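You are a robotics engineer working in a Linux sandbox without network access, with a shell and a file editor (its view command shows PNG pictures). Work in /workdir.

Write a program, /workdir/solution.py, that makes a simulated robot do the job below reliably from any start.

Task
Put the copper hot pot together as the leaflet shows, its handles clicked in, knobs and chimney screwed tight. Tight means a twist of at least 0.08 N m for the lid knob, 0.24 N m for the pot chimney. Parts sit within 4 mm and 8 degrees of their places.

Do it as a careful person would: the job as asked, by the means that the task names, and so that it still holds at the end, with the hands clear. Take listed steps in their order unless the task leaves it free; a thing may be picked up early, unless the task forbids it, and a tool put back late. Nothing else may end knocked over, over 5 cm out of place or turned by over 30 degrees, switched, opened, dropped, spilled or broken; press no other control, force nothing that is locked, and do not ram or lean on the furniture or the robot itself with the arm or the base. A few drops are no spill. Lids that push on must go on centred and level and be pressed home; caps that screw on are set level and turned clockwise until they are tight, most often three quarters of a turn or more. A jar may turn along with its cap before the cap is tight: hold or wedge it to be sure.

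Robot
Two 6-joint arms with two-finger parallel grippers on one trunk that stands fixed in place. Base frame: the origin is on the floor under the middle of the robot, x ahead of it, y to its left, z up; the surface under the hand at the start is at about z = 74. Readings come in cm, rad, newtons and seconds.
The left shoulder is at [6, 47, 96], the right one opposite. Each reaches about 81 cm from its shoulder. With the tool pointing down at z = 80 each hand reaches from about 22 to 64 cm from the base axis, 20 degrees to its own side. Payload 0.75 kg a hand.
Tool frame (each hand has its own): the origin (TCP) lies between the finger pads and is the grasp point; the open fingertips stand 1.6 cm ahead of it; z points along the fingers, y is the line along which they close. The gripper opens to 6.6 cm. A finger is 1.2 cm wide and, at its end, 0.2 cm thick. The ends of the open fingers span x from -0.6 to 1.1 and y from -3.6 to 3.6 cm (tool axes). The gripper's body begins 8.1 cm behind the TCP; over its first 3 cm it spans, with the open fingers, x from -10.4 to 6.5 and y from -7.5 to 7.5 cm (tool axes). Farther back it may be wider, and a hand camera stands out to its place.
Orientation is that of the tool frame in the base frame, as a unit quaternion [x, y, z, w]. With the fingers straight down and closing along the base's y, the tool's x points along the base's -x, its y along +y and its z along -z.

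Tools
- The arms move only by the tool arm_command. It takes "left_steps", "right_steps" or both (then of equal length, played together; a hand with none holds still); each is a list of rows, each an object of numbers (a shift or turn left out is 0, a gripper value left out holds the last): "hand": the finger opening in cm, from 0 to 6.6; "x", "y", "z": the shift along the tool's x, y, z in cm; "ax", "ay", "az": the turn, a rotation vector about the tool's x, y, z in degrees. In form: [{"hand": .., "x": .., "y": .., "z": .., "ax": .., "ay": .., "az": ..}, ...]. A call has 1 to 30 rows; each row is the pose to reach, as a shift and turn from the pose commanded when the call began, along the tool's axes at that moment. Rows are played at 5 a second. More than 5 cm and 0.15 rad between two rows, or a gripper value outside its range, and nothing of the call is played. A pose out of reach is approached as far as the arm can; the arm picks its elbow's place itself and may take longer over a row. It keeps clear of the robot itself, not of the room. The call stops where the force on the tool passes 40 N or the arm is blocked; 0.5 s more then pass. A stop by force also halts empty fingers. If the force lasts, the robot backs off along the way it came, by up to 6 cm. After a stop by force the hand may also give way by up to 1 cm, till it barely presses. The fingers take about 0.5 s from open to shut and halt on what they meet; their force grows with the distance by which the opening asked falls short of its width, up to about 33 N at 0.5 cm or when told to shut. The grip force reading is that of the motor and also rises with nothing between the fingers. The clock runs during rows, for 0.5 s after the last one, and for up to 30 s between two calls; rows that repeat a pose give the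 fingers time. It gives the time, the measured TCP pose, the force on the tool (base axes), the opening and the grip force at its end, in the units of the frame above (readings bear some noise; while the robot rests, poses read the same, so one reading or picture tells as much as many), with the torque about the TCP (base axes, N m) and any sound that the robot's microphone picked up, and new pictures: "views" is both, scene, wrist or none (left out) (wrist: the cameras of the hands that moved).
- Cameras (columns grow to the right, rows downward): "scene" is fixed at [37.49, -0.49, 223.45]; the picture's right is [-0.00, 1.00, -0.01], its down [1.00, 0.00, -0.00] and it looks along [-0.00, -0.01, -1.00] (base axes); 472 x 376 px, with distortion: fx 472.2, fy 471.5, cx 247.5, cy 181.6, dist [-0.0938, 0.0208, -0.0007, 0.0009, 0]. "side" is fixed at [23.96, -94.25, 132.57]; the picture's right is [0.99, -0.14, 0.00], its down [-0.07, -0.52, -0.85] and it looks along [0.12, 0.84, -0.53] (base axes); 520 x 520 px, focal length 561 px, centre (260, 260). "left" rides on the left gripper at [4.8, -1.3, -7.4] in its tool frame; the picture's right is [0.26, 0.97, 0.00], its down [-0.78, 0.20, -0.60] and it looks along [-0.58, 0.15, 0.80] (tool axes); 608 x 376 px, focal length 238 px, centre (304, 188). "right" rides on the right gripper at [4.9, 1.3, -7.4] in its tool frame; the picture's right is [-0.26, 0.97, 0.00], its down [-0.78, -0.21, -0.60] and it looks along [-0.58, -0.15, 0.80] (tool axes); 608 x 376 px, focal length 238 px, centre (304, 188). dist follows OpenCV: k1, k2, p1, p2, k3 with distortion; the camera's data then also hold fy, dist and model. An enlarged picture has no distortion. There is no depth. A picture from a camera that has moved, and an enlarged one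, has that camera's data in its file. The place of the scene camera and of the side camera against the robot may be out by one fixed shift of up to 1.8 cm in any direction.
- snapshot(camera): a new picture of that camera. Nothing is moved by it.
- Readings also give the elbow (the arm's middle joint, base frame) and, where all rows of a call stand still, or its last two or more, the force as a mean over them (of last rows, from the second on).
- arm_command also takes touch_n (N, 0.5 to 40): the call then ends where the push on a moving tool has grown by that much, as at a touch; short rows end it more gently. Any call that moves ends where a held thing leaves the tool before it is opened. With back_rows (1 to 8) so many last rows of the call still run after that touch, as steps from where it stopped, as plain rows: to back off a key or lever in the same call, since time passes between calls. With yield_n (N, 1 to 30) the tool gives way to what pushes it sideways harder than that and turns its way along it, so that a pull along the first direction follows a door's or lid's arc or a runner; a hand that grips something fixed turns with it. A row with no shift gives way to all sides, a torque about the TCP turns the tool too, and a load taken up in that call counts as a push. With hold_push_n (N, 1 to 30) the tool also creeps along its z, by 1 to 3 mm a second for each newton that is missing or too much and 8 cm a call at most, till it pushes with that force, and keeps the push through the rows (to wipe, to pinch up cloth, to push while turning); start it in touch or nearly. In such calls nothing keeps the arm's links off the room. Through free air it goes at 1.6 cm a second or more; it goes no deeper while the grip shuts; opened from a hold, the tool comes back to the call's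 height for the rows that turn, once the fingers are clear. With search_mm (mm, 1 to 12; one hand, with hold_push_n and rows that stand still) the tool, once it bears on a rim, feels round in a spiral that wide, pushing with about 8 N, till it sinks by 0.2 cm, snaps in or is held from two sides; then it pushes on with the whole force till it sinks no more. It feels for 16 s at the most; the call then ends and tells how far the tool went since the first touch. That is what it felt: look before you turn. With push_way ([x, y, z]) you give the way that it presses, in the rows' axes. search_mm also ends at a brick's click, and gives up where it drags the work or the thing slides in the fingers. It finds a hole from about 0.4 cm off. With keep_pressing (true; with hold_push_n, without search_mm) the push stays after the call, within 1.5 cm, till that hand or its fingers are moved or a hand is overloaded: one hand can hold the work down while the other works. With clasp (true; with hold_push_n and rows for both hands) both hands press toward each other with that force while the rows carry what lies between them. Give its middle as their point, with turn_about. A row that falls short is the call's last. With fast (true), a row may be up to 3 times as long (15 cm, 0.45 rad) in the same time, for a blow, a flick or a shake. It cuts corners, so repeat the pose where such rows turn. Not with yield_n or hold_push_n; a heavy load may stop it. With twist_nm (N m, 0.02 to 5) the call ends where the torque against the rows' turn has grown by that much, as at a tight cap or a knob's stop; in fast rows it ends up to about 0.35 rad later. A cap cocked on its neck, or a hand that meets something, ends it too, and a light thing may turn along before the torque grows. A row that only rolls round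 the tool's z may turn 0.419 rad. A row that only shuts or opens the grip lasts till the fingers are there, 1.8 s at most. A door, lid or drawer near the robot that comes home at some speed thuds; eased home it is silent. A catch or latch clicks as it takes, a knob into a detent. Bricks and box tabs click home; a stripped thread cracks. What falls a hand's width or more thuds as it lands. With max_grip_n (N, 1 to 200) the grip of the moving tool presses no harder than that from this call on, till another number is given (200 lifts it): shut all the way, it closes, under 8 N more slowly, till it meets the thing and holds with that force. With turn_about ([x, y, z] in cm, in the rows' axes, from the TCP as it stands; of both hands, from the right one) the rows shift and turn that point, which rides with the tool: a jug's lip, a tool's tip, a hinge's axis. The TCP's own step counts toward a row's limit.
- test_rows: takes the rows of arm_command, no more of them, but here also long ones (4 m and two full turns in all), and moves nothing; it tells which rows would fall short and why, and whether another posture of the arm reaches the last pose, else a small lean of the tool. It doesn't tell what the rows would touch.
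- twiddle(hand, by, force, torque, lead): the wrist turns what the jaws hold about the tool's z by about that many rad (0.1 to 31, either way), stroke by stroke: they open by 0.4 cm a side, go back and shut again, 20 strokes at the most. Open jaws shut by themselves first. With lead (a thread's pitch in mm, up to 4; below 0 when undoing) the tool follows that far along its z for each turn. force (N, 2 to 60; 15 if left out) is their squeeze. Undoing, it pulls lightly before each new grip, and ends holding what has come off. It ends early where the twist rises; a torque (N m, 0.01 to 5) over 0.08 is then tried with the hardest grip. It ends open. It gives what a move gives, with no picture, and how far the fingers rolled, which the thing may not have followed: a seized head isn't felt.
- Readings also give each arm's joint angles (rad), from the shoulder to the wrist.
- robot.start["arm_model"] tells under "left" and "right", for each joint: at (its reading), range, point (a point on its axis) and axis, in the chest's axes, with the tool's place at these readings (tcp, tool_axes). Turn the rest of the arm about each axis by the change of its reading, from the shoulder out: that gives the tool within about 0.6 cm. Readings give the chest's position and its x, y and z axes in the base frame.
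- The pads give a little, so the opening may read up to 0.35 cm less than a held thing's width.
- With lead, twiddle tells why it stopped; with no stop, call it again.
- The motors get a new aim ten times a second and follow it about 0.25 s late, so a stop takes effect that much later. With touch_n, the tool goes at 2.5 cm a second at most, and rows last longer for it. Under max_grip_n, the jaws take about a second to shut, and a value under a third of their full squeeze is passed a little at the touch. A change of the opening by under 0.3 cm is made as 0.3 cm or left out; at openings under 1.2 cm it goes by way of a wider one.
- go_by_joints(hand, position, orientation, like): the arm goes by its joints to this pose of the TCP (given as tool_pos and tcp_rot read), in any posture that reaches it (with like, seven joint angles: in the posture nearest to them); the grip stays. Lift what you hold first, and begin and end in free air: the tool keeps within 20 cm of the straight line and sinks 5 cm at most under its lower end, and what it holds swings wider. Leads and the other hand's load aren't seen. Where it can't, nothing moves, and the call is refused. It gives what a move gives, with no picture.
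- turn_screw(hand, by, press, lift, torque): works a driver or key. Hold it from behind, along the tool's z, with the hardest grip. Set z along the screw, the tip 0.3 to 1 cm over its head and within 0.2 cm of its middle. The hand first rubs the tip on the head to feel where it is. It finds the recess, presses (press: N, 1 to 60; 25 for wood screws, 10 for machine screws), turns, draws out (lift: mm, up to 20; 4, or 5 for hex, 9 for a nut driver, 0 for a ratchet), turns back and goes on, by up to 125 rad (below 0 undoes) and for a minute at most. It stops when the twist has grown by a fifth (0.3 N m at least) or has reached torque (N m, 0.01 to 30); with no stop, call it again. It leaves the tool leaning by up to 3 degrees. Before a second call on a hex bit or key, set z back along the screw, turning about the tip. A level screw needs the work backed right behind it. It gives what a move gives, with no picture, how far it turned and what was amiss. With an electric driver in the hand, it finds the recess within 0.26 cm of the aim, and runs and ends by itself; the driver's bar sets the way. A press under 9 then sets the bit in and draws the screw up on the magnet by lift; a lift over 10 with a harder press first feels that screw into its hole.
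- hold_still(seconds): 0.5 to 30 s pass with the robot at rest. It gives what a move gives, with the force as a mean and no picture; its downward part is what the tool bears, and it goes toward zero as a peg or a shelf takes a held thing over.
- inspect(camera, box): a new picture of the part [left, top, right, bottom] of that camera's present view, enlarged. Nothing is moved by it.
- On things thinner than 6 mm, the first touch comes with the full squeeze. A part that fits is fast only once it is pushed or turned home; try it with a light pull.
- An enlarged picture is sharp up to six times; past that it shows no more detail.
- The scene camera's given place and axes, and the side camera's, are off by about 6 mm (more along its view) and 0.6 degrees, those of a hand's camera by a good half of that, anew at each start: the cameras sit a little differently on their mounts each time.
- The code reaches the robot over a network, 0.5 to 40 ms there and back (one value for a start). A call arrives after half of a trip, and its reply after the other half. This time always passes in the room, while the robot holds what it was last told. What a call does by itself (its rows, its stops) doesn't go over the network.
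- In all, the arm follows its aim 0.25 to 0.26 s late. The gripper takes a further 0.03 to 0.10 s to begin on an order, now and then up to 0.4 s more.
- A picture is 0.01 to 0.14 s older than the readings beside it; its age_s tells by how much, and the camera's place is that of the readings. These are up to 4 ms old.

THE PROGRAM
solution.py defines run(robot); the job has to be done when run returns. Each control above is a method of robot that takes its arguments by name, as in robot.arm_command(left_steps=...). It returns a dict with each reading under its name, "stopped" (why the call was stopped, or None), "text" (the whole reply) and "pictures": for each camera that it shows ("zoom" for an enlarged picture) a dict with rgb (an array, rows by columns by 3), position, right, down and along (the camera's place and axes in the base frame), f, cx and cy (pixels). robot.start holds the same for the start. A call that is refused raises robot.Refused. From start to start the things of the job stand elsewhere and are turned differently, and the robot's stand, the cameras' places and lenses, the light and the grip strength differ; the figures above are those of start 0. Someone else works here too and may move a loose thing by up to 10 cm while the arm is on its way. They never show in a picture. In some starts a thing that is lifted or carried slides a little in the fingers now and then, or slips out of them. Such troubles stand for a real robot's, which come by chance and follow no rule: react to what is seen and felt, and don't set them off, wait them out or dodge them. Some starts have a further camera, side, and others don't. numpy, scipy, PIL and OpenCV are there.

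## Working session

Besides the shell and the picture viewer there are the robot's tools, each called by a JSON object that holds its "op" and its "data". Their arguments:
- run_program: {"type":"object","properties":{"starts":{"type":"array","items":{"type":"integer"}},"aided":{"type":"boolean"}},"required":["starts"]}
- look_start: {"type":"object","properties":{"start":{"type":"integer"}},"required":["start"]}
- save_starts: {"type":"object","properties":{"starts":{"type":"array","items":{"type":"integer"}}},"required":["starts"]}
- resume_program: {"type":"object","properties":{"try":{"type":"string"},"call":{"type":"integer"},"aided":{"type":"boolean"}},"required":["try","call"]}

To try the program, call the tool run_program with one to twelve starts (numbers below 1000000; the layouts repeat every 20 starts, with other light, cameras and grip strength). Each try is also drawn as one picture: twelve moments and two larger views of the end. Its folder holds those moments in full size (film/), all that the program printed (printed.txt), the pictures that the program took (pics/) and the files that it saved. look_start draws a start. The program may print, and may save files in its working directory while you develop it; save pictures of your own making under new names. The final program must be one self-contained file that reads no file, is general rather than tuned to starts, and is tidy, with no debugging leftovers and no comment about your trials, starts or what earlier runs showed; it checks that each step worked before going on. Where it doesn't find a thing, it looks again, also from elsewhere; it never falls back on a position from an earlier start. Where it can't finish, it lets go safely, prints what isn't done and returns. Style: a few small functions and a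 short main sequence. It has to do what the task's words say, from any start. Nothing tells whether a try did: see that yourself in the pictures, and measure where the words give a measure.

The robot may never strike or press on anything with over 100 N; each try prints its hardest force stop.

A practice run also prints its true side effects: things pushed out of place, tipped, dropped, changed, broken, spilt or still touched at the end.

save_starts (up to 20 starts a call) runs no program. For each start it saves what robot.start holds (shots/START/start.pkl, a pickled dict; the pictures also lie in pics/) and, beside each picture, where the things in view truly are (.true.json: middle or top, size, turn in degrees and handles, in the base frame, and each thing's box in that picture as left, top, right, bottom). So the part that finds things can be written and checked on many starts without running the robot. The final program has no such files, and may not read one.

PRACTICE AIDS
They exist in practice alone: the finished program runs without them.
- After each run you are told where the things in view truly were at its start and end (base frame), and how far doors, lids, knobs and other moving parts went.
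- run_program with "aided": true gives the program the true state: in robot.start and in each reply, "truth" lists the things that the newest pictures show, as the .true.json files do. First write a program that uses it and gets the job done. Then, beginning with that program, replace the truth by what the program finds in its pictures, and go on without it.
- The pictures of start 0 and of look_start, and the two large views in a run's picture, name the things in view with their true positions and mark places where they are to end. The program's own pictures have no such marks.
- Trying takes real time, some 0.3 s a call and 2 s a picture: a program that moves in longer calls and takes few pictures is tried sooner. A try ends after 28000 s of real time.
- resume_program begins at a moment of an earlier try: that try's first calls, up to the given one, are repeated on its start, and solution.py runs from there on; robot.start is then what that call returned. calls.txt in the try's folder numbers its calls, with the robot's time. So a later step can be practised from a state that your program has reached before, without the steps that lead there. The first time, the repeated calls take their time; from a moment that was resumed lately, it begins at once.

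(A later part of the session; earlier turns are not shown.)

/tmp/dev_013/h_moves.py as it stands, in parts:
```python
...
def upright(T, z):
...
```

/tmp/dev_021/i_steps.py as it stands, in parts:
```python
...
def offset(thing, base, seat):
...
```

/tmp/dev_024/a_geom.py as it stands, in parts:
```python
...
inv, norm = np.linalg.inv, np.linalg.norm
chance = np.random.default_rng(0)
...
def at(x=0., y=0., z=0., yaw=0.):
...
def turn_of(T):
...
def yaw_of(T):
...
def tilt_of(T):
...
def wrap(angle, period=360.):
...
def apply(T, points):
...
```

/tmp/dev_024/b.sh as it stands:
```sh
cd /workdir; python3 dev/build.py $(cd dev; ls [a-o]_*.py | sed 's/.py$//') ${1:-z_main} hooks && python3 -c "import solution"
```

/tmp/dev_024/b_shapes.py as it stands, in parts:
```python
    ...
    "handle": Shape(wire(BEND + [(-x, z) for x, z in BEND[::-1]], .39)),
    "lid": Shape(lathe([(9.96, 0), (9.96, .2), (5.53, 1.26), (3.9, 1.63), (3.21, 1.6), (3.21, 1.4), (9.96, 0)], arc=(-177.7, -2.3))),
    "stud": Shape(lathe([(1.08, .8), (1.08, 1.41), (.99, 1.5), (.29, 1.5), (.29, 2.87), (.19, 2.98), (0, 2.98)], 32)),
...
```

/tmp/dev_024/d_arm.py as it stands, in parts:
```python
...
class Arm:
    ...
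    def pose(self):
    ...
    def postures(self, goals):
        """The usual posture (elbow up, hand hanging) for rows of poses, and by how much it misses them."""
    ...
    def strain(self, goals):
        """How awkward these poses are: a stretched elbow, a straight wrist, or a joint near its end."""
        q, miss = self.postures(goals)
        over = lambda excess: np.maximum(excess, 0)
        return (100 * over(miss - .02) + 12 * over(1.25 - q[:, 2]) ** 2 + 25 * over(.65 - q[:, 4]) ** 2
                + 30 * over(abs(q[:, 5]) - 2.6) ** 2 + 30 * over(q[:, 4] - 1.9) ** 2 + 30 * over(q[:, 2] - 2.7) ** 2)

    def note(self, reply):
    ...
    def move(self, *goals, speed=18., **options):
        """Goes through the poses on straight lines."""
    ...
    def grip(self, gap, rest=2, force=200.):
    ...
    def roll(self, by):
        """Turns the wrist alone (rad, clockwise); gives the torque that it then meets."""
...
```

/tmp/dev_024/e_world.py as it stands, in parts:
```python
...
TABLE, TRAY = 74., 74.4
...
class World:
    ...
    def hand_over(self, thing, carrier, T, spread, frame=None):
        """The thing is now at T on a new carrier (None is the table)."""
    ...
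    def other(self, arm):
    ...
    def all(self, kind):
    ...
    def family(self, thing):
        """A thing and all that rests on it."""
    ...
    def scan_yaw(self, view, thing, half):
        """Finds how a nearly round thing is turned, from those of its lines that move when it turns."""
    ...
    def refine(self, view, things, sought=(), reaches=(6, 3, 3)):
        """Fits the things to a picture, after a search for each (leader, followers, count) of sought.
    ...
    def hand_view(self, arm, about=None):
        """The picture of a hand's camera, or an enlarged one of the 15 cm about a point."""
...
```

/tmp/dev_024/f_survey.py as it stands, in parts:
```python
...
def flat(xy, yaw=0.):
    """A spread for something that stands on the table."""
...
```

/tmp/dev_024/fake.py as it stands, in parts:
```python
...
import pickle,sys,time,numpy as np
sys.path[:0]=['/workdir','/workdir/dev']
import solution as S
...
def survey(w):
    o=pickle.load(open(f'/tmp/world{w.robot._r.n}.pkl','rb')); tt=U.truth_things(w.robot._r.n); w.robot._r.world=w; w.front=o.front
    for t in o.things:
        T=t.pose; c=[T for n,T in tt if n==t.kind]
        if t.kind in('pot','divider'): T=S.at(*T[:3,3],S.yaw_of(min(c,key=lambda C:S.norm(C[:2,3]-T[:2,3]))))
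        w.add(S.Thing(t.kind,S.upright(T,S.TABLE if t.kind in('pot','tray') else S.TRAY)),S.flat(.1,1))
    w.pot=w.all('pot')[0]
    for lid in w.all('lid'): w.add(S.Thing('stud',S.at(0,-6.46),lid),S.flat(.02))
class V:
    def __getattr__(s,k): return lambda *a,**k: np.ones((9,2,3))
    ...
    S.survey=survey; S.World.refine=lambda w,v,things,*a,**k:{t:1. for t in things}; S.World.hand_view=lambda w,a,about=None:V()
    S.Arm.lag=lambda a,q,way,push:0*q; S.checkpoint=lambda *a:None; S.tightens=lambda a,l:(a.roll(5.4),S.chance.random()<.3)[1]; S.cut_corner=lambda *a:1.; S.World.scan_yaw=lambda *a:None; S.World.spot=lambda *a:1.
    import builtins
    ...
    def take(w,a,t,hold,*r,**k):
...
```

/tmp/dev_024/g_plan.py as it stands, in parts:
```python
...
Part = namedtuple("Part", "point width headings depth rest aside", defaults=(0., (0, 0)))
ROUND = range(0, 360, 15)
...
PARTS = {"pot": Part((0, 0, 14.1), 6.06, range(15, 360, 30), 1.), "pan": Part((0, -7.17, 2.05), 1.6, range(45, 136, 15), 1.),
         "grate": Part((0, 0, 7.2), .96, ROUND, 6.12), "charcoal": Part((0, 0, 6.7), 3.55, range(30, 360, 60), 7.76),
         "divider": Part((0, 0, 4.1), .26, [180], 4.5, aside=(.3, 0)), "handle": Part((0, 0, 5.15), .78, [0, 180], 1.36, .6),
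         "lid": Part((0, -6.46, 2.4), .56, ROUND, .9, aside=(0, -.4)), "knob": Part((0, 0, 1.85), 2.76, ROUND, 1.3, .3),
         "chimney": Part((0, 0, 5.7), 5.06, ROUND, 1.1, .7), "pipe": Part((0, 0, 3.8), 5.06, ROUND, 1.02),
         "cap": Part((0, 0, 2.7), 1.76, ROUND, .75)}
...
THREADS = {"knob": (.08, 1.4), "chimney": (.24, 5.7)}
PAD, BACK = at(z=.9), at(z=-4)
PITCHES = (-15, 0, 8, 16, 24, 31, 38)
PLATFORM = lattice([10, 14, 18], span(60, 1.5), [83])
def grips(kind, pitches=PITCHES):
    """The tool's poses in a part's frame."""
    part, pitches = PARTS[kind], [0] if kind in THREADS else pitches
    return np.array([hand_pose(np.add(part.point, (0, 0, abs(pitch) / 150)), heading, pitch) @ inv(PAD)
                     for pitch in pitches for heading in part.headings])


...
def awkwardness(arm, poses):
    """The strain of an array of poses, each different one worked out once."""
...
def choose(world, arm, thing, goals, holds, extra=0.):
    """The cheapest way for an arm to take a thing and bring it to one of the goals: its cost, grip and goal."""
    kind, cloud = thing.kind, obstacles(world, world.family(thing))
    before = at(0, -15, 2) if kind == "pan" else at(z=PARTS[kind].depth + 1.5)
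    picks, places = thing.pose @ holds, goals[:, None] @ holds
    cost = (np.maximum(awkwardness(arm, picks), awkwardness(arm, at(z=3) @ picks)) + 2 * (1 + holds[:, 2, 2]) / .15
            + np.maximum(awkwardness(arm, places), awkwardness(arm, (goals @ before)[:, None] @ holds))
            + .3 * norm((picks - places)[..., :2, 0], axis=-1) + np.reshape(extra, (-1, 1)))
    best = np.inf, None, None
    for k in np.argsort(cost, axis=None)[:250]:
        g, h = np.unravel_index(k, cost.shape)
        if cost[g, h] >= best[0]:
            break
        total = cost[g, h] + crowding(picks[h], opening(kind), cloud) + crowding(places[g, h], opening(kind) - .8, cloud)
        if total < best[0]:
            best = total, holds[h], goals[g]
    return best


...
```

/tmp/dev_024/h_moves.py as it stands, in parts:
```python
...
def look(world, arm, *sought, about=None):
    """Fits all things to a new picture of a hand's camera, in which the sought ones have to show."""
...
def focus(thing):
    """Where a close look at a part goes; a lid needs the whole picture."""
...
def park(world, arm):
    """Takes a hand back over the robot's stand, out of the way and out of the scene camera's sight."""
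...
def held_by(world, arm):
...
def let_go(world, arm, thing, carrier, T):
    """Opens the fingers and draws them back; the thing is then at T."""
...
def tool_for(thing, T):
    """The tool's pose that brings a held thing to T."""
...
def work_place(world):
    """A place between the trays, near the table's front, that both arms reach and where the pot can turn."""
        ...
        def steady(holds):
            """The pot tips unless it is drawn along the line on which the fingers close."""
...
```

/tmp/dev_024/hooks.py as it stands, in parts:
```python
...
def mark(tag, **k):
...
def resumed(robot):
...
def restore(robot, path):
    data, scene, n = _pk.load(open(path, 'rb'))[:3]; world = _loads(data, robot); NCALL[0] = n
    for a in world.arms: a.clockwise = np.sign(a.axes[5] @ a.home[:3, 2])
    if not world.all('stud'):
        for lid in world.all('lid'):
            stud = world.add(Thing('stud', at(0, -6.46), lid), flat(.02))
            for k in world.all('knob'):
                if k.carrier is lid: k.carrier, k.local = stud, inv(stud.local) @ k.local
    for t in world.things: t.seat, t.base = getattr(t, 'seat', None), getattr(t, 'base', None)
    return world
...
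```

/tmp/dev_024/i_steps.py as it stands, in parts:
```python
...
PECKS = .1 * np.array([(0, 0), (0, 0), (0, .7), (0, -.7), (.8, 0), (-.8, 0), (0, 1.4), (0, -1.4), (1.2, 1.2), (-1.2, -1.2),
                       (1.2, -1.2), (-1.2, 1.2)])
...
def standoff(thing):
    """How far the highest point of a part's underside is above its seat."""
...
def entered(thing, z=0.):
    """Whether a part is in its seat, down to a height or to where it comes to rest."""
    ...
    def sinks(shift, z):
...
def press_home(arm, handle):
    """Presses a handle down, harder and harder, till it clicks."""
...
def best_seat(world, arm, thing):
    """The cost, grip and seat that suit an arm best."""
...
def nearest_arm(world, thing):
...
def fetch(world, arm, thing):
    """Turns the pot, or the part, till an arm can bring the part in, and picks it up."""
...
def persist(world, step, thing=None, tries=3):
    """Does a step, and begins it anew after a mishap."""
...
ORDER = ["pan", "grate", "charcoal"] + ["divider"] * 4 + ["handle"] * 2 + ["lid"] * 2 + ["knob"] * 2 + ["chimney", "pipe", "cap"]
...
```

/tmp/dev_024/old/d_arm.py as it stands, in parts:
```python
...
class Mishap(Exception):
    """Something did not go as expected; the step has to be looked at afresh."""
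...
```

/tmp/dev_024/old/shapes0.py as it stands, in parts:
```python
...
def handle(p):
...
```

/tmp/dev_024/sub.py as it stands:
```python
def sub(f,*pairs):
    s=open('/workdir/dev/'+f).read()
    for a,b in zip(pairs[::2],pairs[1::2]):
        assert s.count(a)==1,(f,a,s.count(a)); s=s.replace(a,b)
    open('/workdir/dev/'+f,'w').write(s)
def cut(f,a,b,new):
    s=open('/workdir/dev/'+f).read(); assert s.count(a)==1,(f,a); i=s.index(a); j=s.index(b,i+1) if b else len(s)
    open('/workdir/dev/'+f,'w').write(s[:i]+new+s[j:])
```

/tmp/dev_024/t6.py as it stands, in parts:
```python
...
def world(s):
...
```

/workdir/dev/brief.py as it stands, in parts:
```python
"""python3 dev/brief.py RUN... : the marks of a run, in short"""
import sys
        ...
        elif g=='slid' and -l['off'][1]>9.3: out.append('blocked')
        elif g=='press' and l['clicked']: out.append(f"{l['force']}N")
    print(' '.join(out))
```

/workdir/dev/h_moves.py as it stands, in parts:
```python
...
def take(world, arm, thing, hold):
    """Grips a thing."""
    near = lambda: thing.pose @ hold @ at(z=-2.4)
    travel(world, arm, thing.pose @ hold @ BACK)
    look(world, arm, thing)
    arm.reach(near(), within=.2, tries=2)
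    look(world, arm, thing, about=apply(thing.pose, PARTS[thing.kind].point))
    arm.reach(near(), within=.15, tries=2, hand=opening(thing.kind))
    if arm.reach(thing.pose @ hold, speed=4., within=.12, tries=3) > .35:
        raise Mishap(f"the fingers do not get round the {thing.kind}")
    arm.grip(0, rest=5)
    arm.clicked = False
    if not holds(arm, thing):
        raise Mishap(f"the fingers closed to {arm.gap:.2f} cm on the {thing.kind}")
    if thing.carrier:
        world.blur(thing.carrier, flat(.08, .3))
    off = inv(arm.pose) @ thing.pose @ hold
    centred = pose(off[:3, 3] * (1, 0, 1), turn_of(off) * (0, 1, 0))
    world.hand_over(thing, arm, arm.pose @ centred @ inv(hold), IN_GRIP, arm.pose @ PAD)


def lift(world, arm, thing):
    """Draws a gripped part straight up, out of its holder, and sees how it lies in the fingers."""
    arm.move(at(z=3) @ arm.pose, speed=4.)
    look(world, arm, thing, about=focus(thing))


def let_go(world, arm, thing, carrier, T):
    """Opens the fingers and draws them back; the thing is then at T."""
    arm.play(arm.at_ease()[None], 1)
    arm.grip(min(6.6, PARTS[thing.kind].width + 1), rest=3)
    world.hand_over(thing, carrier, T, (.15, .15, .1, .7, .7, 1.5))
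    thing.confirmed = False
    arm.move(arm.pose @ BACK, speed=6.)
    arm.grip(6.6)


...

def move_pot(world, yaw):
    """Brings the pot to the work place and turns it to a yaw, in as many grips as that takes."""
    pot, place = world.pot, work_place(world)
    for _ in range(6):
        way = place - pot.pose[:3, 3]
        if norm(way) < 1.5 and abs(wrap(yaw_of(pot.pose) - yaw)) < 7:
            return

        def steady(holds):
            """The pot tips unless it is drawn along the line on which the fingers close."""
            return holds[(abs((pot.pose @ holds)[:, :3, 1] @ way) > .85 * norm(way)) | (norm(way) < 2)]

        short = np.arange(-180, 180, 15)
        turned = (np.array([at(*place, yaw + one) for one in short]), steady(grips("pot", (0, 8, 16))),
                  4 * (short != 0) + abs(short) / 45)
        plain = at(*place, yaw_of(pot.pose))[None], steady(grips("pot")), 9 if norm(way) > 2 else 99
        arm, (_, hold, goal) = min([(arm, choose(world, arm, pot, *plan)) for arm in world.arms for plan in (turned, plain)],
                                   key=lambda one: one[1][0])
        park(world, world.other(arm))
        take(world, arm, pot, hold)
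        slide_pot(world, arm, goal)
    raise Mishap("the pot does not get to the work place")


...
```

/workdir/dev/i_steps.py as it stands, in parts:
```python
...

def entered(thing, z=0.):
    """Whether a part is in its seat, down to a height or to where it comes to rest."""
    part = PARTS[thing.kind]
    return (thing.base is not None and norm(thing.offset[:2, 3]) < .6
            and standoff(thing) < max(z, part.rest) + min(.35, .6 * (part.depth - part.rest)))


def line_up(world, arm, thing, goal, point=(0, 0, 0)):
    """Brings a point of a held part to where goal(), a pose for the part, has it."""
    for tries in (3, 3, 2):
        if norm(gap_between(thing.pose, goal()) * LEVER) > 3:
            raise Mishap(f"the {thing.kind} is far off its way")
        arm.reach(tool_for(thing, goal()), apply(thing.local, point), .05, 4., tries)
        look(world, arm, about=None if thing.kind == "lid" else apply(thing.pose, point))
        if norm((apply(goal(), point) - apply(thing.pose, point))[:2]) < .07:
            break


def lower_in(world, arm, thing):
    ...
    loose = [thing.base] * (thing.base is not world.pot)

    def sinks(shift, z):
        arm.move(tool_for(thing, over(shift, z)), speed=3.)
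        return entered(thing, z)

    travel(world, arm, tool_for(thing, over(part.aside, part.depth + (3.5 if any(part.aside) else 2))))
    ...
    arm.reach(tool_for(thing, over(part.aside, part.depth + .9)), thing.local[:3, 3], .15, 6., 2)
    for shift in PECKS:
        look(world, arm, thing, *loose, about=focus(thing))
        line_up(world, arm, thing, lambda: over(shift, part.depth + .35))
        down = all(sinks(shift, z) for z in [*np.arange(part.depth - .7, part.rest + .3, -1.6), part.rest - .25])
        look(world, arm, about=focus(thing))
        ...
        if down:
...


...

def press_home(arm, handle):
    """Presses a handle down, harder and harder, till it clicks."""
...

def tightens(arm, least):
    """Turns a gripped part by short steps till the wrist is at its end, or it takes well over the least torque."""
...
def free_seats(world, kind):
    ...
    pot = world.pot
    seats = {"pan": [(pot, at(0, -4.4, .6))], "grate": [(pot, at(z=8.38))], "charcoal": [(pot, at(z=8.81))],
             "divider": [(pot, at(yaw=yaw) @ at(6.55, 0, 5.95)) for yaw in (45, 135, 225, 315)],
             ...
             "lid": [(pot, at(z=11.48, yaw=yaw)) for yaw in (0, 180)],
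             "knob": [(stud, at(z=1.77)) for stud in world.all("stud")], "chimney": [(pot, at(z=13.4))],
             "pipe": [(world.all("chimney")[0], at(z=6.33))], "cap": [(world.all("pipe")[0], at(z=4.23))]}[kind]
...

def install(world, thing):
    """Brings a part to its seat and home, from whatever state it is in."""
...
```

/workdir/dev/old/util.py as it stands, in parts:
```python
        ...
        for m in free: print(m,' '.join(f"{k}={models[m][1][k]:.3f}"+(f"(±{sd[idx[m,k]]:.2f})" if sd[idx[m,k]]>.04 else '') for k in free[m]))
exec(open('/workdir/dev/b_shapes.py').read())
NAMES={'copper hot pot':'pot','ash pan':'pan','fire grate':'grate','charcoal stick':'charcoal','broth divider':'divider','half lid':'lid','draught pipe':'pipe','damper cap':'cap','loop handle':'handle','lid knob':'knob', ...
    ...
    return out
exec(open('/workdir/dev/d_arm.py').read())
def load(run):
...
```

```bash
cd /workdir
cat > /tmp/e1.py <<'E'
import sys; sys.path.insert(0,'/workdir/dev')
from sub import *
sub('b_shapes.py','(9.96, .2), (5.53, 1.26), (3.9, 1.63), (3.21, 1.6), (3.21, 1.4)','(9.96, .3), (5.53, 1.36), (3.9, 1.73), (3.21, 1.7), (3.21, 1.5)')
sub('f_survey.py','at(0, -6.46), lid','at(0, -6.46, .1), lid')
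sub('d_arm.py','12 * over(1.25 - q[:, 2]) ** 2 + 25 * over(.65 - q[:, 4]) ** 2\n                + 30 *',
    '12 * over(1.25 - q[:, 2]) ** 2 + 400 * over(.7 - q[:, 2]) ** 2\n                + 25 * over(.65 - q[:, 4]) ** 2 + 30 *',
    '** 2 + 30 * over(q[:, 4] - 1.9) ** 2 + 30 * over(q[:, 2] - 2.7) ** 2)','** 2\n                + 30 * over(q[:, 4] - 1.9) ** 2 + 30 * over(q[:, 2] - 2.7) ** 2)')
sub('g_plan.py','ROUND, 6.12)','ROUND, 6.02)','60), 7.76)','60), 7.6)','1.36, .6)','1.36, .25)','Part((0, -6.46, 2.4), .56, ROUND, .9, aside=(0, -.4))','Part((0, -6.46, 2.5), .56, ROUND, .9, .15, (0, -.4))',
    '    part, pitches = PARTS[kind], [0] if kind in THREADS else pitches\n','    part = PARTS[kind]\n',
    'PITCHES = (-15, 0, 8, 16, 24, 31, 38)','PITCHES = (-15, 0, 8, 16, 24, 31, 38, 44)',
    '''    cost = (np.maximum(awkwardness(arm, picks), awkwardness(arm, at(z=3) @ picks)) + 2 * (1 + holds[:, 2, 2]) / .15
''','''    slant = (1 + holds[:, 2, 2]) / .075 + 4 * (kind in THREADS) * (holds[:, 2, 2] > -.995)
    cost = (np.maximum(awkwardness(arm, picks), awkwardness(arm, at(z=3) @ picks)) + slant
''','np.reshape(extra, (-1, 1)))','extra)')
sub('h_moves.py','''    arm.clicked = False
''','','''    arm.move(at(z=3) @ arm.pose, speed=4.)
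''','''    world.left.clicked = world.right.clicked = False
    arm.move(at(z=3) @ arm.pose, speed=4.)
''','T, (.15, .15, .1, .7, .7, 1.5))','T, (.15, .15, .1, .7, .7, 1.5) if carrier else flat(.15, 1.5))')
cut('h_moves.py','def move_pot',None,'''def steady(tools, way):
    """Whether the pot can be drawn straight along a way. It tips unless that is the line on which the fingers close."""
    return abs(tools[..., :3, 1] @ way) > .8 * norm(way)


def move_pot(world, yaw):
    """Brings the pot to the work place and turns it to a yaw, in as many grips as that takes."""
    pot, place, short = world.pot, work_place(world), np.arange(-180, 180, 15)
    for _ in range(6):
        way = place - pot.pose[:3, 3]
        if norm(way) < 2 and abs(wrap(yaw_of(pot.pose) - yaw)) < 7:
            return
        slow = lambda holds: 4 * (norm(way) > 3) * ~steady(pot.pose @ holds, way)
        low, any_pitch = grips("pot", (0, 8, 16)), grips("pot")
        turned = np.array([at(*place, yaw + one) for one in short]), low, slow(low) + (4 * (short != 0) + abs(short) / 45)[:, None]
        drawn = at(*place, yaw_of(pot.pose))[None], any_pitch, slow(any_pitch) + (9 if norm(way) > 3 else 99)
        arm, (_, hold, goal) = min([(arm, choose(world, arm, pot, *plan)) for arm in world.arms if not held_by(world, arm)
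                                    for plan in (turned, drawn)], key=lambda one: one[1][0])
        park(world, world.other(arm))
        take(world, arm, pot, hold)
        slide_pot(world, arm, goal)
    raise Mishap("the pot does not get to the work place")


def walk(arm, way, turn):
    """Shifts and turns the gripped pot while pushing it to and fro; so it neither tips nor slips in the fingers."""
    centre, start = apply(arm.pose, PAD[:3, 3]), arm.pose
    count = int(max(abs(turn) / 10, norm(way) / .7)) + 2
    for k in range(1, count + 2):
        side, share = (-1) ** k, min(k / count, 1)
        T = at(*centre + share * way, share * turn) @ pose(-centre) @ start
        arm.move(T @ at(y=1.5 * side * (k <= count)), speed=5., rest=2 * (k > count), push=1.8 * side * T[:3, 1])


def slide_pot(world, arm, goal):
    """Slides the gripped pot to a place, then turns it. It is too heavy to lift, and it lags behind the fingers."""
    pot = world.pot
    for stage in range(9):
        now = upright(pot.pose, TABLE)
        way, turn = (goal - now)[:3, 3], yaw_of(inv(now) @ goal)
        crept = norm(apply(inv(PAD) @ pot.local, PARTS["pot"].point)) > .45 or tilt_of(pot.pose) > 2.5
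        far = norm(way) > 3
        end = (pose(way) if far else goal @ inv(now)) @ arm.pose
        if stage and (crept or norm(way) < 1.2 and abs(turn) < 5) or arm.strain(end[None])[0] > 25:
            break
        if far and steady(arm.pose, way):
            arm.move(end, speed=5., push=1.8 * way / norm(way))
        elif far:
            walk(arm, way * min(1, 7 / norm(way)), 0)
        else:
            rolled = np.degrees(arm.q[5] - arm.postures(end[None])[0][0, 5]) * arm.clockwise
            walk(arm, way, np.clip(rolled + wrap(turn - rolled), -95, 95))
        world.hand_over(pot, arm, upright(pot.pose, TABLE), (.3, .1, .2, .7, 2, 2), arm.pose @ PAD)
        view = world.hand_view(arm)
        world.scan_yaw(view, pot, 15 if far else 45)
        world.refine(view, world.family(pot), [(pot, world.family(pot), 2500)])
    let_go(world, arm, pot, None, upright(pot.pose, TABLE))
    look(world, arm, pot)
''')
cut('i_steps.py','def entered','def line_up','''def entered(thing, z=0., slack=0.):
    """Whether a part is in its seat, down to a height or to where it comes to rest."""
    part = PARTS[thing.kind]
    return (thing.base is not None and norm(thing.offset[:2, 3]) < .6
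            and standoff(thing) < max(z, part.rest) + min(.8, .55 * (part.depth - part.rest)) + slack)


def at_home(thing):
    return norm(thing.offset[:2, 3]) < .4 and standoff(thing) < .45 and tilt_of(thing.offset) < 6


''')
sub('i_steps.py','''    def sinks(shift, z):
        arm.move(tool_for(thing, over(shift, z)), speed=3.)
        return entered(thing, z)
''','''    def sinks(shift, z, slack):
        arm.move(tool_for(thing, over(shift, z)), speed=3.)
        return entered(thing, z, slack)
''','    for shift in PECKS:\n','    for peck, shift in enumerate(PECKS):\n','sinks(shift, z) for z','sinks(shift, z, .04 * peck) for z',
'at(z=8.38)','at(z=8.48)','at(z=8.81)','at(z=8.97)','at(z=1.77)','at(z=1.68)')
cut('i_steps.py','def press_home','def tightens','''def press_home(world, arm, handle):
    """Presses a handle down till it clicks. It does so only while it is upright, so it is rocked to and fro."""
    for force in (6, 9, 12, 15, 18):
        for shift in ((0, 0), (0, .6), (0, -.6), (.3, 0), (-.3, 0)):
            if not (world.left.clicked or world.right.clicked):
                arm.move(tool_for(handle, handle.goal @ at(*shift)), speed=1., rest=2, push=(0, 0, -force))
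                mark('press', force=force, shift=shift, off=handle.offset[:3, 3], clicked=arm.clicked)
    if not (world.left.clicked or world.right.clicked):
        raise Mishap("the handle does not click in")


''')
cut('i_steps.py','def install','# -----','''def bring_in(world, thing):
    """Brings a part into its seat, from wherever it is."""
    arm = nearest_arm(world, thing)
    if thing.carrier is not arm:
        fetch(world, arm, thing)
    elif norm(work_place(world) - world.pot.pose[:3, 3]) > 3:
        move_pot(world, yaw_of(world.pot.pose))
        park(world, world.other(arm))
    _, _, thing.base, thing.seat = best_seat(world, arm, thing)
    (slide_in if thing.kind == "pan" else lower_in)(world, arm, thing)


def fasten(world, thing):
    """Presses or screws a part home. A hand that holds it at a slant cannot turn it, and gives way to a better grip."""
    threaded = thing.kind in THREADS
    if threaded and thing.carrier in world.arms and tilt_of(thing.carrier.pose) < 174:
        let_go(world, thing.carrier, thing, thing.base, thing.goal @ at(z=PARTS[thing.kind].rest))
    if thing.carrier not in world.arms:
        holds = grips(thing.kind, [0] if threaded else PITCHES)
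        arm, (_, hold, _) = min([(arm, choose(world, arm, thing, thing.pose[None], holds)) for arm in world.arms],
                                key=lambda one: one[1][0])
        park(world, world.other(arm))
        take(world, arm, thing, hold)
    arm = thing.carrier
    (screw if threaded else press_home)(world, arm, thing)
    return arm


def install(world, thing):
    """Brings a part to its seat and home, from whatever state it is in."""
    fastened = thing.kind in ("handle", *THREADS)
    if not (fastened and entered(thing, slack=.2)):
        bring_in(world, thing)
    arm = fasten(world, thing) if fastened else thing.carrier
    let_go(world, arm, thing, thing.base, thing.goal)
    look(world, arm, thing, about=focus(thing))
    mark('placed', kind=thing.kind, off=thing.offset[:3, 3], turn=turn_of(thing.offset))
    if not at_home(thing):
        raise Mishap(f"the {thing.kind} does not sit right")
    thing.placed = True


''')
sub('hooks.py',"    for t in world.things: t.seat","    for t in world.all('stud'):\n        if t.local[2,3]<.05: t.local=t.local@at(z=.1)\n    for t in world.things: t.seat")
sub('fake.py',"S.at(0,-6.46),lid","S.at(0,-6.46,.1),lid")
sub('brief.py','''out.append(f"{l['force']}N")''','''out.append(f"{l['force']}N{l.get('shift','')}")''')
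E
python3 /tmp/e1.py && bash dev/b.sh && nproc && ls /tmp/world*.pkl | wc -l; (for i in 0 1 2 3; do python3 dev/fake.py $(seq $i 4 19) > /tmp/f$i.txt 2>&1 & done; wait); cat /tmp/f?.txt | sort -n | cut -c1-330
```

```text
2
20
                ~~~~~~~~~~~~^^^^^^^^^^^^^^^^^^^^^^^^^^^^^^^^^
                ~~~~~~~~~~~~^^^^^^^^^^^^^^^^^^^^^^^^^^^^^^^^^
                ~~~~~~~~~~~~^^^^^^^^^^^^^^^^^^^^^^^^^^^^^^^^^
                ~~~~~~~~~~~~^^^^^^^^^^^^^^^^^^^^^^^^^^^^^^^^^
           ~~~~~~~~~~~~~~~~~~^^^^^^^^^^^^^^^^^^^^^^^^^^^^^^^^^^^^^^^^^^^^^^^^^^^^^^^^^^^^^^^^^^^^
           ~~~~~~~~~~~~~~~~~~^^^^^^^^^^^^^^^^^^^^^^^^^^^^^^^^^^^^^^^^^^^^^^^^^^^^^^^^^^^^^^^^^^^^
           ~~~~~~~~~~~~~~~~~~^^^^^^^^^^^^^^^^^^^^^^^^^^^^^^^^^^^^^^^^^^^^^^^^^^^^^^^^^^^^^^^^^^^^
           ~~~~~~~~~~~~~~~~~~^^^^^^^^^^^^^^^^^^^^^^^^^^^^^^^^^^^^^^^^^^^^^^^^^^^^^^^^^^^^^^^^^^^^
         ~~~~~~^^^^^^^^^^
         ~~~~~~^^^^^^^^^^
         ~~~~~~^^^^^^^^^^
         ~~~~~~^^^^^^^^^^
        ~~~~~~~^^^^^^^^^^^^
        ~~~~~~~^^^^^^^^^^^^
        ~~~~~~~^^^^^^^^^^^^
        ~~~~~~~^^^^^^^^^^^^
    find_again(world, world.pot)
    find_again(world, world.pot)
    find_again(world, world.pot)
    find_again(world, world.pot)
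    persist(world, install, min((t for t in world.all(kind) if not t.placed), key=lambda t: t.pose[0, 3]))
    persist(world, install, min((t for t in world.all(kind) if not t.placed), key=lambda t: t.pose[0, 3]))
    persist(world, install, min((t for t in world.all(kind) if not t.placed), key=lambda t: t.pose[0, 3]))
    persist(world, install, min((t for t in world.all(kind) if not t.placed), key=lambda t: t.pose[0, 3]))
    r = getattr(s._r, name)(**k); NCALL[0] += 1; s.last = r
    r = getattr(s._r, name)(**k); NCALL[0] += 1; s.last = r
    r = getattr(s._r, name)(**k); NCALL[0] += 1; s.last = r
    r = getattr(s._r, name)(**k); NCALL[0] += 1; s.last = r
    recover(world, thing)
    recover(world, thing)
    recover(world, thing)
    recover(world, thing)
    return View(self.picture("scene", self.overhead, corners), self.overhead)
    return View(self.picture("scene", self.overhead, corners), self.overhead)
    return View(self.picture("scene", self.overhead, corners), self.overhead)
    return View(self.picture("scene", self.overhead, corners), self.overhead)
    return self.robot.inspect(camera=name, box=np.r_[corner, corner + size].astype(int).tolist())["pictures"]["zoom"]
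    return self.robot.inspect(camera=name, box=np.r_[corner, corner + size].astype(int).tolist())["pictures"]["zoom"]
    return self.robot.inspect(camera=name, box=np.r_[corner, corner + size].astype(int).tolist())["pictures"]["zoom"]
    return self.robot.inspect(camera=name, box=np.r_[corner, corner + size].astype(int).tolist())["pictures"]["zoom"]
    try: S._run(S.Spy(f))
    try: S._run(S.Spy(f))
    try: S._run(S.Spy(f))
    try: S._run(S.Spy(f))
    view = world.overhead_view(T, (half, half))
    view = world.overhead_view(T, (half, half))
    view = world.overhead_view(T, (half, half))
    view = world.overhead_view(T, (half, half))
    ~~~~~~~^^^^^^^^^^^^^^
    ~~~~~~~^^^^^^^^^^^^^^
    ~~~~~~~^^^^^^^^^^^^^^
    ~~~~~~~^^^^^^^^^^^^^^
    ~~~~~~~^^^^^^^^^^^^^^^^^^^^^^^^^^^^^^^^^^^^^^^^^^^^^^^^^^^^^^^^^^^^^^^^^^^^^^^^^^^^^^^^^^^^^^^^^^^^^^^
    ~~~~~~~^^^^^^^^^^^^^^^^^^^^^^^^^^^^^^^^^^^^^^^^^^^^^^^^^^^^^^^^^^^^^^^^^^^^^^^^^^^^^^^^^^^^^^^^^^^^^^^
    ~~~~~~~^^^^^^^^^^^^^^^^^^^^^^^^^^^^^^^^^^^^^^^^^^^^^^^^^^^^^^^^^^^^^^^^^^^^^^^^^^^^^^^^^^^^^^^^^^^^^^^
    ~~~~~~~^^^^^^^^^^^^^^^^^^^^^^^^^^^^^^^^^^^^^^^^^^^^^^^^^^^^^^^^^^^^^^^^^^^^^^^^^^^^^^^^^^^^^^^^^^^^^^^
    ~~~~~~~~~~^^^^^^^^^^^^^^^^^^
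    ~~~~~~~~~~^^^^^^^^^^^^^^^^^^
    ~~~~~~~~~~^^^^^^^^^^^^^^^^^^
    ~~~~~~~~~~^^^^^^^^^^^^^^^^^^
  File "/workdir/dev/fake.py", line 55, in <module>
  File "/workdir/dev/fake.py", line 55, in <module>
  File "/workdir/dev/fake.py", line 55, in <module>
  File "/workdir/dev/fake.py", line 55, in <module>
  File "/workdir/solution.py", line 1499, in recover
  File "/workdir/solution.py", line 1499, in recover
  File "/workdir/solution.py", line 1499, in recover
  File "/workdir/solution.py", line 1499, in recover
  File "/workdir/solution.py", line 1509, in persist
  File "/workdir/solution.py", line 1509, in persist
  File "/workdir/solution.py", line 1509, in persist
  File "/workdir/solution.py", line 1509, in persist
  File "/workdir/solution.py", line 1539, in run
  File "/workdir/solution.py", line 1539, in run
  File "/workdir/solution.py", line 1539, in run
  File "/workdir/solution.py", line 1539, in run
  File "/workdir/solution.py", line 1561, in f
  File "/workdir/solution.py", line 1561, in f
  File "/workdir/solution.py", line 1561, in f
  File "/workdir/solution.py", line 1561, in f
  File "/workdir/solution.py", line 748, in picture
  File "/workdir/solution.py", line 748, in picture
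  File "/workdir/solution.py", line 748, in picture
  File "/workdir/solution.py", line 748, in picture
  File "/workdir/solution.py", line 762, in overhead_view
  File "/workdir/solution.py", line 762, in overhead_view
  File "/workdir/solution.py", line 762, in overhead_view
  File "/workdir/solution.py", line 762, in overhead_view
  File "/workdir/solution.py", line 890, in find_again
  File "/workdir/solution.py", line 890, in find_again
  File "/workdir/solution.py", line 890, in find_again
  File "/workdir/solution.py", line 890, in find_again
0 r:pot/8 l:pan/31 r:gra/0 r:cha/0 r:div/0 r:div/0 r:div/0 r:pot/0 r:div/0 l:han/8 r:pot/0 l:han/0 l:lid/24 r:pot/0 l:lid/8 l:kno/0 r:pot/0 l:kno/0 r:chi/0 r:pip/0 r:cap/0 t 750 calls 468 cpu 44
AttributeError: 'Fake' object has no attribute 'inspect'
AttributeError: 'Fake' object has no attribute 'inspect'
AttributeError: 'Fake' object has no attribute 'inspect'
AttributeError: 'Fake' object has no attribute 'inspect'
Traceback (most recent call last):
Traceback (most recent call last):
Traceback (most recent call last):
Traceback (most recent call last):
1 r:pot/16 l:pan/24 r:gra/8 r:cha/0 r:div/0 r:div/0 r:div/0 r:pot/0 r:div/0 l:han/8 r:pot/0 l:han/0 l:lid/24 l:lid/24 r:pot/0 l:kno/0 r:pot/0 l:kno/0 r:chi/0 r:pip/8 r:cap/8 t 753 calls 472 cpu 43
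2 r:pot/8 l:pan/31 r:gra/0 r:cha/0 r:div/0 r:div/0 r:div/0 r:pot/0 r:div/0 r:pot/0 l:han/0 r:pot/0 l:han/0 r:pot/0 l:lid/16 r:pot/0 l:lid/16 l:kno/24 r:kno/0 r:pot/0 l:kno/24 r:kno/0 r:chi/0 r:pip/0 r:cap/0 t 847 calls 547 cpu 48
3 r:pot/16 l:pan/24 r:gra/8 r:cha/15 r:div/0 r:div/0 r:div/0 r:pot/8 r:div/0 l:han/8 r:pot/8 l:han/0 l:lid/16 l:lid/24 r:pot/8 l:kno/0 r:pot/0 l:kno/0 r:chi/0 r:pip/8 r:cap/16 t 780 calls 497 cpu 45
4 r:pot/16 l:pan/0 l:pan/31 r:gra/8 r:cha/0 r:div/0 r:div/0 r:div/0 r:pot/0 r:div/0 l:han/8 r:pot/0 l:han/0 l:lid/16 l:lid/16 r:pot/0 l:kno/0 r:pot/0 l:kno/0 r:chi/0 r:pip/8 r:cap/8 t 904 calls 561 cpu 51
5 l:pot/16 l:pan/24 r:gra/8 r:cha/15 r:div/0 r:div/0 r:div/0 r:pot/8 r:div/0 l:han/0 r:pot/8 l:han/0 l:lid/8 l:lid/8 r:pot/8 l:kno/0 r:pot/0 l:kno/0 r:chi/0 r:pip/15 r:cap/16 t 849 calls 524 cpu 48
6 r:pot/16 l:pan/24 r:gra/8 r:cha/0 r:div/0 r:div/0 r:div/0 r:pot/0 r:div/0 l:han/8 r:pot/0 l:han/0 l:lid/16 l:lid/16 r:pot/0 l:kno/0 r:pot/0 l:kno/0 r:chi/0 r:pip/8 r:cap/8 t 867 calls 537 cpu 49
7 r:pot/16 l:pan/24 r:gra/16 r:cha/15 r:div/0 r:div/0 r:div/0 r:pot/16 r:div/0 l:han/8 r:pot/16 l:han/0 l:lid/16 l:lid/16 r:pot/16 l:kno/0 r:pot/0 l:kno/0 r:chi/0 r:pip/16 r:cap/16 t 852 calls 516 cpu 49
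8 l:pot/16 l:pan/24 r:gra/15 r:cha/15 r:div/0 r:div/0 r:div/0 r:pot/8 r:div/0 l:han/8 r:pot/8 l:han/0 l:lid/16 l:lid/16 r:pot/8 l:kno/0 r:pot/0 l:kno/0 r:chi/0 r:pip/16 r:cap/16 t 759 calls 472 cpu 44
9 l:pot/16 l:pan/31 r:gra/15 r:cha/15 r:div/0 r:div/0 r:div/0 l:pot/8 r:div/0 l:han/0 l:pot/8 l:han/0 l:lid/8 l:lid/8 l:kno/0 l:kno/0 r:chi/0 r:pip/16 r:cap/16 t 686 calls 419 cpu 41
10 l:pot/38 l:pan/24 r:gra/8 r:cha/8 r:div/0 r:div/0 r:div/0 r:pot/8 r:div/0 l:han/8 r:pot/8 l:han/0 l:lid/24 l:lid/24 r:pot/8 l:kno/0 r:pot/0 l:kno/0 r:chi/0 r:pip/16 r:cap/16 t 762 calls 472 cpu 44
11 r:pot/16 l:pan/24 r:gra/0 r:cha/0 r:div/0 r:div/0 r:div/0 r:pot/0 r:div/0 l:han/16 r:pot/0 l:han/0 l:lid/31 r:pot/0 l:lid/16 l:kno/16 r:kno/0 r:pot/0 l:kno/16 r:kno/0 r:chi/0 r:pip/8 r:cap/8 t 790 calls 500 cpu 47
12 r:pot/16 l:pan/31 r:gra/8 r:cha/15 r:div/0 r:div/0 r:div/0 r:pot/8 r:div/0 l:han/0 r:pot/8 l:han/0 l:lid/8 l:lid/8 r:pot/8 l:kno/0 trouble: the knob does not get tight
13 l:pot/16 l:pan/24 r:gra/15 r:cha/15 r:div/0 r:div/0 l:pot/8 r:div/0 l:pot/8 r:div/0 l:han/0 l:pot/8 l:han/0 l:lid/8 l:lid/8 l:kno/0 trouble: the knob does not get tight
14 l:pot/16 l:pan/24 r:gra/16 r:cha/15 r:div/0 r:div/0 l:pot/16 r:div/0 l:pot/16 r:div/0 l:han/0 l:pot/16 l:han/0 l:lid/8 l:lid/8 l:kno/0 trouble: the knob does not get tight
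15 l:pot/16 l:pan/24 r:gra/16 r:cha/15 r:div/0 r:div/0 r:div/0 r:pot/16 r:div/0 l:han/0 r:pot/16 l:han/0 l:lid/16 l:lid/16 r:pot/16 l:kno/0 trouble: the knob does not get tight
```

```bash
cd /workdir; python3 - <<'E'
import sys; sys.path.insert(0,'/workdir/dev')
from sub import *
sub('fake.py',"(a.roll(5.4),S.chance.random()<.3)[1]","(a.roll(5.4),next(CY))[1]","class V:","import itertools; CY=itertools.cycle([False,False,True])\nclass V:")
E
cat > dev/z_res.py <<'E'


def run(robot):
    world = resumed(robot)
    first = sum(t.placed for t in world.things)
    for kind in ORDER[first:first + (1 if first == 0 else 2)]:
        persist(world, install, min((t for t in world.all(kind) if not t.placed), key=lambda t: t.pose[0, 3]))
E
(python3 dev/fake.py 12 13 14 15 > /tmp/f0.txt 2>&1 & python3 dev/fake.py 16 17 18 19 > /tmp/f1.txt 2>&1; wait); cat /tmp/f[01].txt | cut -c1-260 | head -20; bash dev/b.sh z_res; python3 dev/brief.py 024_start100 024_start102 | grep -E "start|k[6-9]@|k1[0-2]@" | cut -c1-150
```

```text
12 r:pot/16 l:pan/31 r:gra/8 r:cha/15 r:div/0 r:div/0 r:div/0 r:pot/8 r:div/0 l:han/0 r:pot/8 l:han/0 l:lid/8 l:lid/8 r:pot/8 l:kno/0 r:pot/0 l:kno/0 r:chi/0 r:pip/15 r:cap/16 t 809 calls 502 cpu 22
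13 l:pot/16 l:pan/24 r:gra/15 r:cha/15 r:div/0 r:div/0 l:pot/8 r:div/0 l:pot/8 r:div/0 l:han/0 l:pot/8 l:han/0 l:lid/8 l:lid/8 l:kno/0 l:kno/0 r:chi/0 r:pip/16 r:cap/16 t 750 calls 449 cpu 20
14 l:pot/16 l:pan/24 r:gra/16 r:cha/15 r:div/0 r:div/0 l:pot/16 r:div/0 l:pot/16 r:div/0 l:han/0 l:pot/16 l:han/0 l:lid/8 l:lid/8 l:kno/0 l:kno/0 r:chi/0 r:pip/24 r:cap/24 t 746 calls 446 cpu 19
15 l:pot/16 l:pan/24 r:gra/16 r:cha/15 r:div/0 r:div/0 r:div/0 r:pot/16 r:div/0 l:han/0 r:pot/16 l:han/0 l:lid/16 l:lid/16 r:pot/16 l:kno/0 r:pot/0 l:kno/0 r:chi/0 r:pip/24 r:cap/24 t 810 calls 501 cpu 16
16 r:pot/38 r:pot/16 l:pan/15 l:pan/24 r:gra/16 r:cha/15 r:div/0 r:div/0 r:pot/16 r:div/0 r:pot/16 r:div/0 l:han/0 r:pot/16 l:han/8 l:lid/24 r:pot/16 l:lid/8 l:kno/0 r:pot/0 l:kno/0 r:chi/16 r:chi/0 r:pip/24 r:cap/24 t 891 calls 553 cpu 20
17 r:pot/16 l:pan/24 r:gra/8 r:cha/8 r:div/0 r:div/0 r:div/0 r:pot/0 r:div/0 l:han/8 r:pot/0 l:han/0 l:lid/16 l:lid/16 r:pot/0 l:kno/0 r:pot/0 l:kno/0 r:chi/0 r:pip/8 r:cap/15 t 876 calls 556 cpu 23
18 l:pot/31 l:pot/16 l:pan/24 r:gra/16 r:cha/15 r:div/0 r:div/0 l:pot/8 r:div/0 l:pot/16 r:div/0 l:han/0 l:pot/16 l:han/0 l:lid/8 l:lid/8 l:kno/0 l:kno/0 r:chi/16 l:chi/0 r:pip/16 r:cap/24 t 789 calls 479 cpu 20
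19 l:pot/16 l:pan/24 r:gra/16 r:cha/15 r:div/0 r:div/0 l:pot/16 r:div/0 l:pot/16 r:div/0 l:han/0 l:pot/16 l:han/0 l:lid/8 l:lid/8 l:pot/16 l:kno/0 l:pot/0 l:kno/0 r:chi/16 l:chi/0 r:pip/16 r:cap/24 t 836 calls 520 cpu 18
024_start100 
 k6@285 t392 POT peck+(-0.02) divider 0.6 0.1 -0.1 /0d 
 k7@361 t492 peck+(0.11) handle 1.7 -1.1 0.3 /0d 
 k8@398 t543 POT peck+(0.26) handle -0.6 -0.5 -0.5 /0d 
 k9@464 t632 peck+(0.23) lid 0.7 -0.7 0.6 /1d 
 k10@500 t677 peck+(0.28) lid -0.9 -0.3 1.8 /0d 
 k11@538 t726 POT peck+(0.08) S0.02 S0.04 S0.04 T(0.13 0.09 0.10 0.19) knob -0.3 -0.1 -1.3 /0d 
 k12@729 t939 POT yaw-5 peck+(0.12) S0.06 S0.03 S0.01 T(0.07 0.13 0.12 0.20) knob 0.7 -0.3 -0.3 /0d 
024_start102 
 k6@263 t373 POT peck+(0.05) divider 0.5 -0.1 -0.2 /0d 
 k7@332 t466 POT peck+(0.36) snap@385 18N handle -0.8 -0.1 -0.8 /0d 
 k8@391 t544 POT POT POT yaw4 POT POT peck+(0.30) handle -0.3 0.2 0.0 /0d 
 k9@542 t745 POT peck+(0.18) lid -0.0 1.3 1.2 /0d 
 k10@634 t869 POT peck+(0.15) lid 0.5 1.0 1.2 /0d 
 k11@703 t962 !!713 a place is out of the left arm's reach!! again pot 0.56 by -0.1 -0.0 !!716 a place is out of the left arm's reach!! again pot 0.53
```

{"op": "resume_program", "data": {"try": "024_start100", "call": 361, "aided": true}}

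```text
start 100: the program ran to its end; ended at 635 s after 84 calls; force stops 0; side effects: none; picture: runs/025_start100/film.png
truly, at the start (base frame, cm): copper hot pot middle [44.5, -8.0, 81.2], turned -90.0 degrees; ash pan middle [27.5, 16.5, 76.0], turned 180.0 degrees; fire grate middle [34.2, -31.0, 78.5], turned -93.0 degrees; charcoal stick middle [33.7, -40.0, 78.1], turned -93.0 degrees; broth divider middle [31.1, -52.0, 76.9], turned -93.0 degrees; broth divider middle [35.1, -52.2, 76.9], turned -93.0 degrees; broth divider middle [39.1, -52.4, 76.9], turned -93.0 degrees; broth divider middle [43.1, -52.6, 76.9], turned -93.0 degrees; half lid middle [37.5, 17.5, 75.9], turned -90.0 degrees; half lid middle [50.3, 17.5, 75.9], turned -90.0 degrees; draught pipe middle [55.6, -33.1, 76.9], turned -93.0 degrees; damper cap middle [52.1, -42.9, 76.1], turned -93.0 degrees; loop handle middle [42.0, 34.5, 77.3], turned -90.0 degrees; loop handle middle [51.0, 34.5, 77.3], turned -90.0 degrees; lid knob middle [27.0, 34.5, 75.7], turned -90.0 degrees; lid knob middle [33.0, 34.5, 75.7], turned -90.0 degrees
truly, at the end (base frame, cm): copper hot pot middle [32.7, -8.5, 81.2], turned 60.0 degrees; ash pan middle [36.5, -10.8, 76.2], turned 60.0 degrees; fire grate middle [32.7, -8.5, 86.6], turned 135.0 degrees; charcoal stick middle [32.7, -8.5, 86.7], turned 135.0 degrees; broth divider middle [31.0, -2.4, 82.5], turned 105.0 degrees; broth divider middle [26.3, -10.3, 82.5], turned -165.0 degrees; broth divider middle [39.1, -6.8, 82.5], turned 15.0 degrees; broth divider middle [34.4, -15.0, 82.5], turned -75.0 degrees; half lid middle [37.5, 17.5, 75.9], turned -90.0 degrees; half lid middle [50.3, 17.5, 75.9], turned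 -90.0 degrees; draught pipe middle [55.6, -33.1, 76.9], turned -93.0 degrees; damper cap middle [52.1, -42.9, 76.1], turned -93.0 degrees; loop handle middle [38.4, 1.3, 86.6], turned 60.0 degrees; loop handle middle [51.0, 34.5, 77.3], turned -90.0 degrees; lid knob middle [27.0, 34.5, 75.7], turned -90.0 degrees; lid knob middle [33.0, 34.5, 75.7], turned -90.0 degrees
trouble: the handle does not click in
trouble: the fingers closed to 0.00 cm on the handle
trouble: the handle is not where it should be
Traceback (most recent call last):
  File "solution.py", line 1626, in run
    _run(Spy(robot))
    ~~~~^^^^^^^^^^^^
  File "solution.py", line 1538, in run
    persist(world, install, min((t for t in world.all(kind) if not t.placed), key=lambda t: t.pose[0, 3]))
    ~~~~~~~^^^^^^^^^^^^^^^^^^^^^^^^^^^^^^^^^^^^^^^^^^^^^^^^^^^^^^^^^^^^^^^^^^^^^^^^^^^^^^^^^^^^^^^^^^^^^^^
  File "solution.py", line 1514, in persist
    raise Mishap("it was tried several times")
<run_path>.Mishap: it was tried several times
```

{"op": "resume_program", "data": {"try": "024_start110", "call": 18, "aided": true}}

```text
start 110: the program ran to its end; ended at 156 s after 81 calls; force stops 0; side effects: none; picture: runs/026_start110/film.png
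truly, at the start (base frame, cm): copper hot pot middle [52.7, 2.3, 81.2], turned -172.0 degrees; ash pan middle [32.5, 26.5, 76.0], turned 180.0 degrees; fire grate middle [37.6, -21.8, 78.5], turned -90.0 degrees; charcoal stick middle [37.7, -30.8, 78.1], turned -90.0 degrees; broth divider middle [35.8, -43.0, 76.9], turned -90.0 degrees; broth divider middle [39.8, -42.9, 76.9], turned -90.0 degrees; broth divider middle [43.8, -42.9, 76.9], turned -90.0 degrees; broth divider middle [47.8, -42.9, 76.9], turned -90.0 degrees; half lid middle [42.5, 27.5, 75.9], turned -90.0 degrees; half lid middle [55.3, 27.5, 75.9], turned -90.0 degrees; draught pipe middle [59.1, -22.7, 76.9], turned -90.0 degrees; damper cap middle [56.2, -32.7, 76.1], turned -90.0 degrees; loop handle middle [47.0, 44.5, 77.3], turned -90.0 degrees; loop handle middle [56.0, 44.5, 77.3], turned -90.0 degrees; lid knob middle [32.0, 44.5, 75.7], turned -90.0 degrees; lid knob middle [38.0, 44.5, 75.7], turned -90.0 degrees
truly, at the end (base frame, cm): copper hot pot middle [33.4, -3.2, 81.2], turned -171.0 degrees; ash pan middle [32.8, 1.2, 76.2], turned -172.0 degrees; fire grate middle [37.6, -21.8, 78.5], turned -90.0 degrees; charcoal stick middle [37.7, -30.8, 78.1], turned -90.0 degrees; broth divider middle [35.8, -43.0, 76.9], turned -90.0 degrees; broth divider middle [39.8, -42.9, 76.9], turned -90.0 degrees; broth divider middle [43.8, -42.9, 76.9], turned -90.0 degrees; broth divider middle [47.8, -42.9, 76.9], turned -90.0 degrees; half lid middle [42.5, 27.5, 75.9], turned -90.0 degrees; half lid middle [55.3, 27.5, 75.9], turned -90.0 degrees; draught pipe middle [59.1, -22.7, 76.9], turned -90.0 degrees; damper cap middle [56.2, -32.7, 76.1], turned -90.0 degrees; loop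 handle middle [47.0, 44.5, 77.3], turned -90.0 degrees; loop handle middle [56.0, 44.5, 77.3], turned -90.0 degrees; lid knob middle [32.0, 44.5, 75.7], turned -90.0 degrees; lid knob middle [38.0, 44.5, 75.7], turned -90.0 degrees
trouble: the pot is not where it should be
```

```bash
cd /workdir; ls runs | tail -4; python3 dev/brief.py $(ls runs | tail -2)
```

```text
024_start110
024_start111
025_start100
026_start110
025_start100 peck+(0.05) !!420 the handle does not click in!! again pot 0.43 by 0.6 -0.2 again handle 0.91 by 0.1 -10.4 moved@431 handle -0.7 -0.3 0.0 -0.0 0.1 2.0 !!435 the fingers closed to 0.00 cm on the handle!! again pot 0.44 by -0.0 -0.0 again handle 0.95 by 8.9 -11.6 !!445 the handle is not where it should be!!
026_start110 !!20 the pot is not where it should be!! again pot 0.51 by -5.4 7.0 again pan 0.79 by -0.0 0.1 POT blocked pan 0.3 -0.5 0.2 /0d
```

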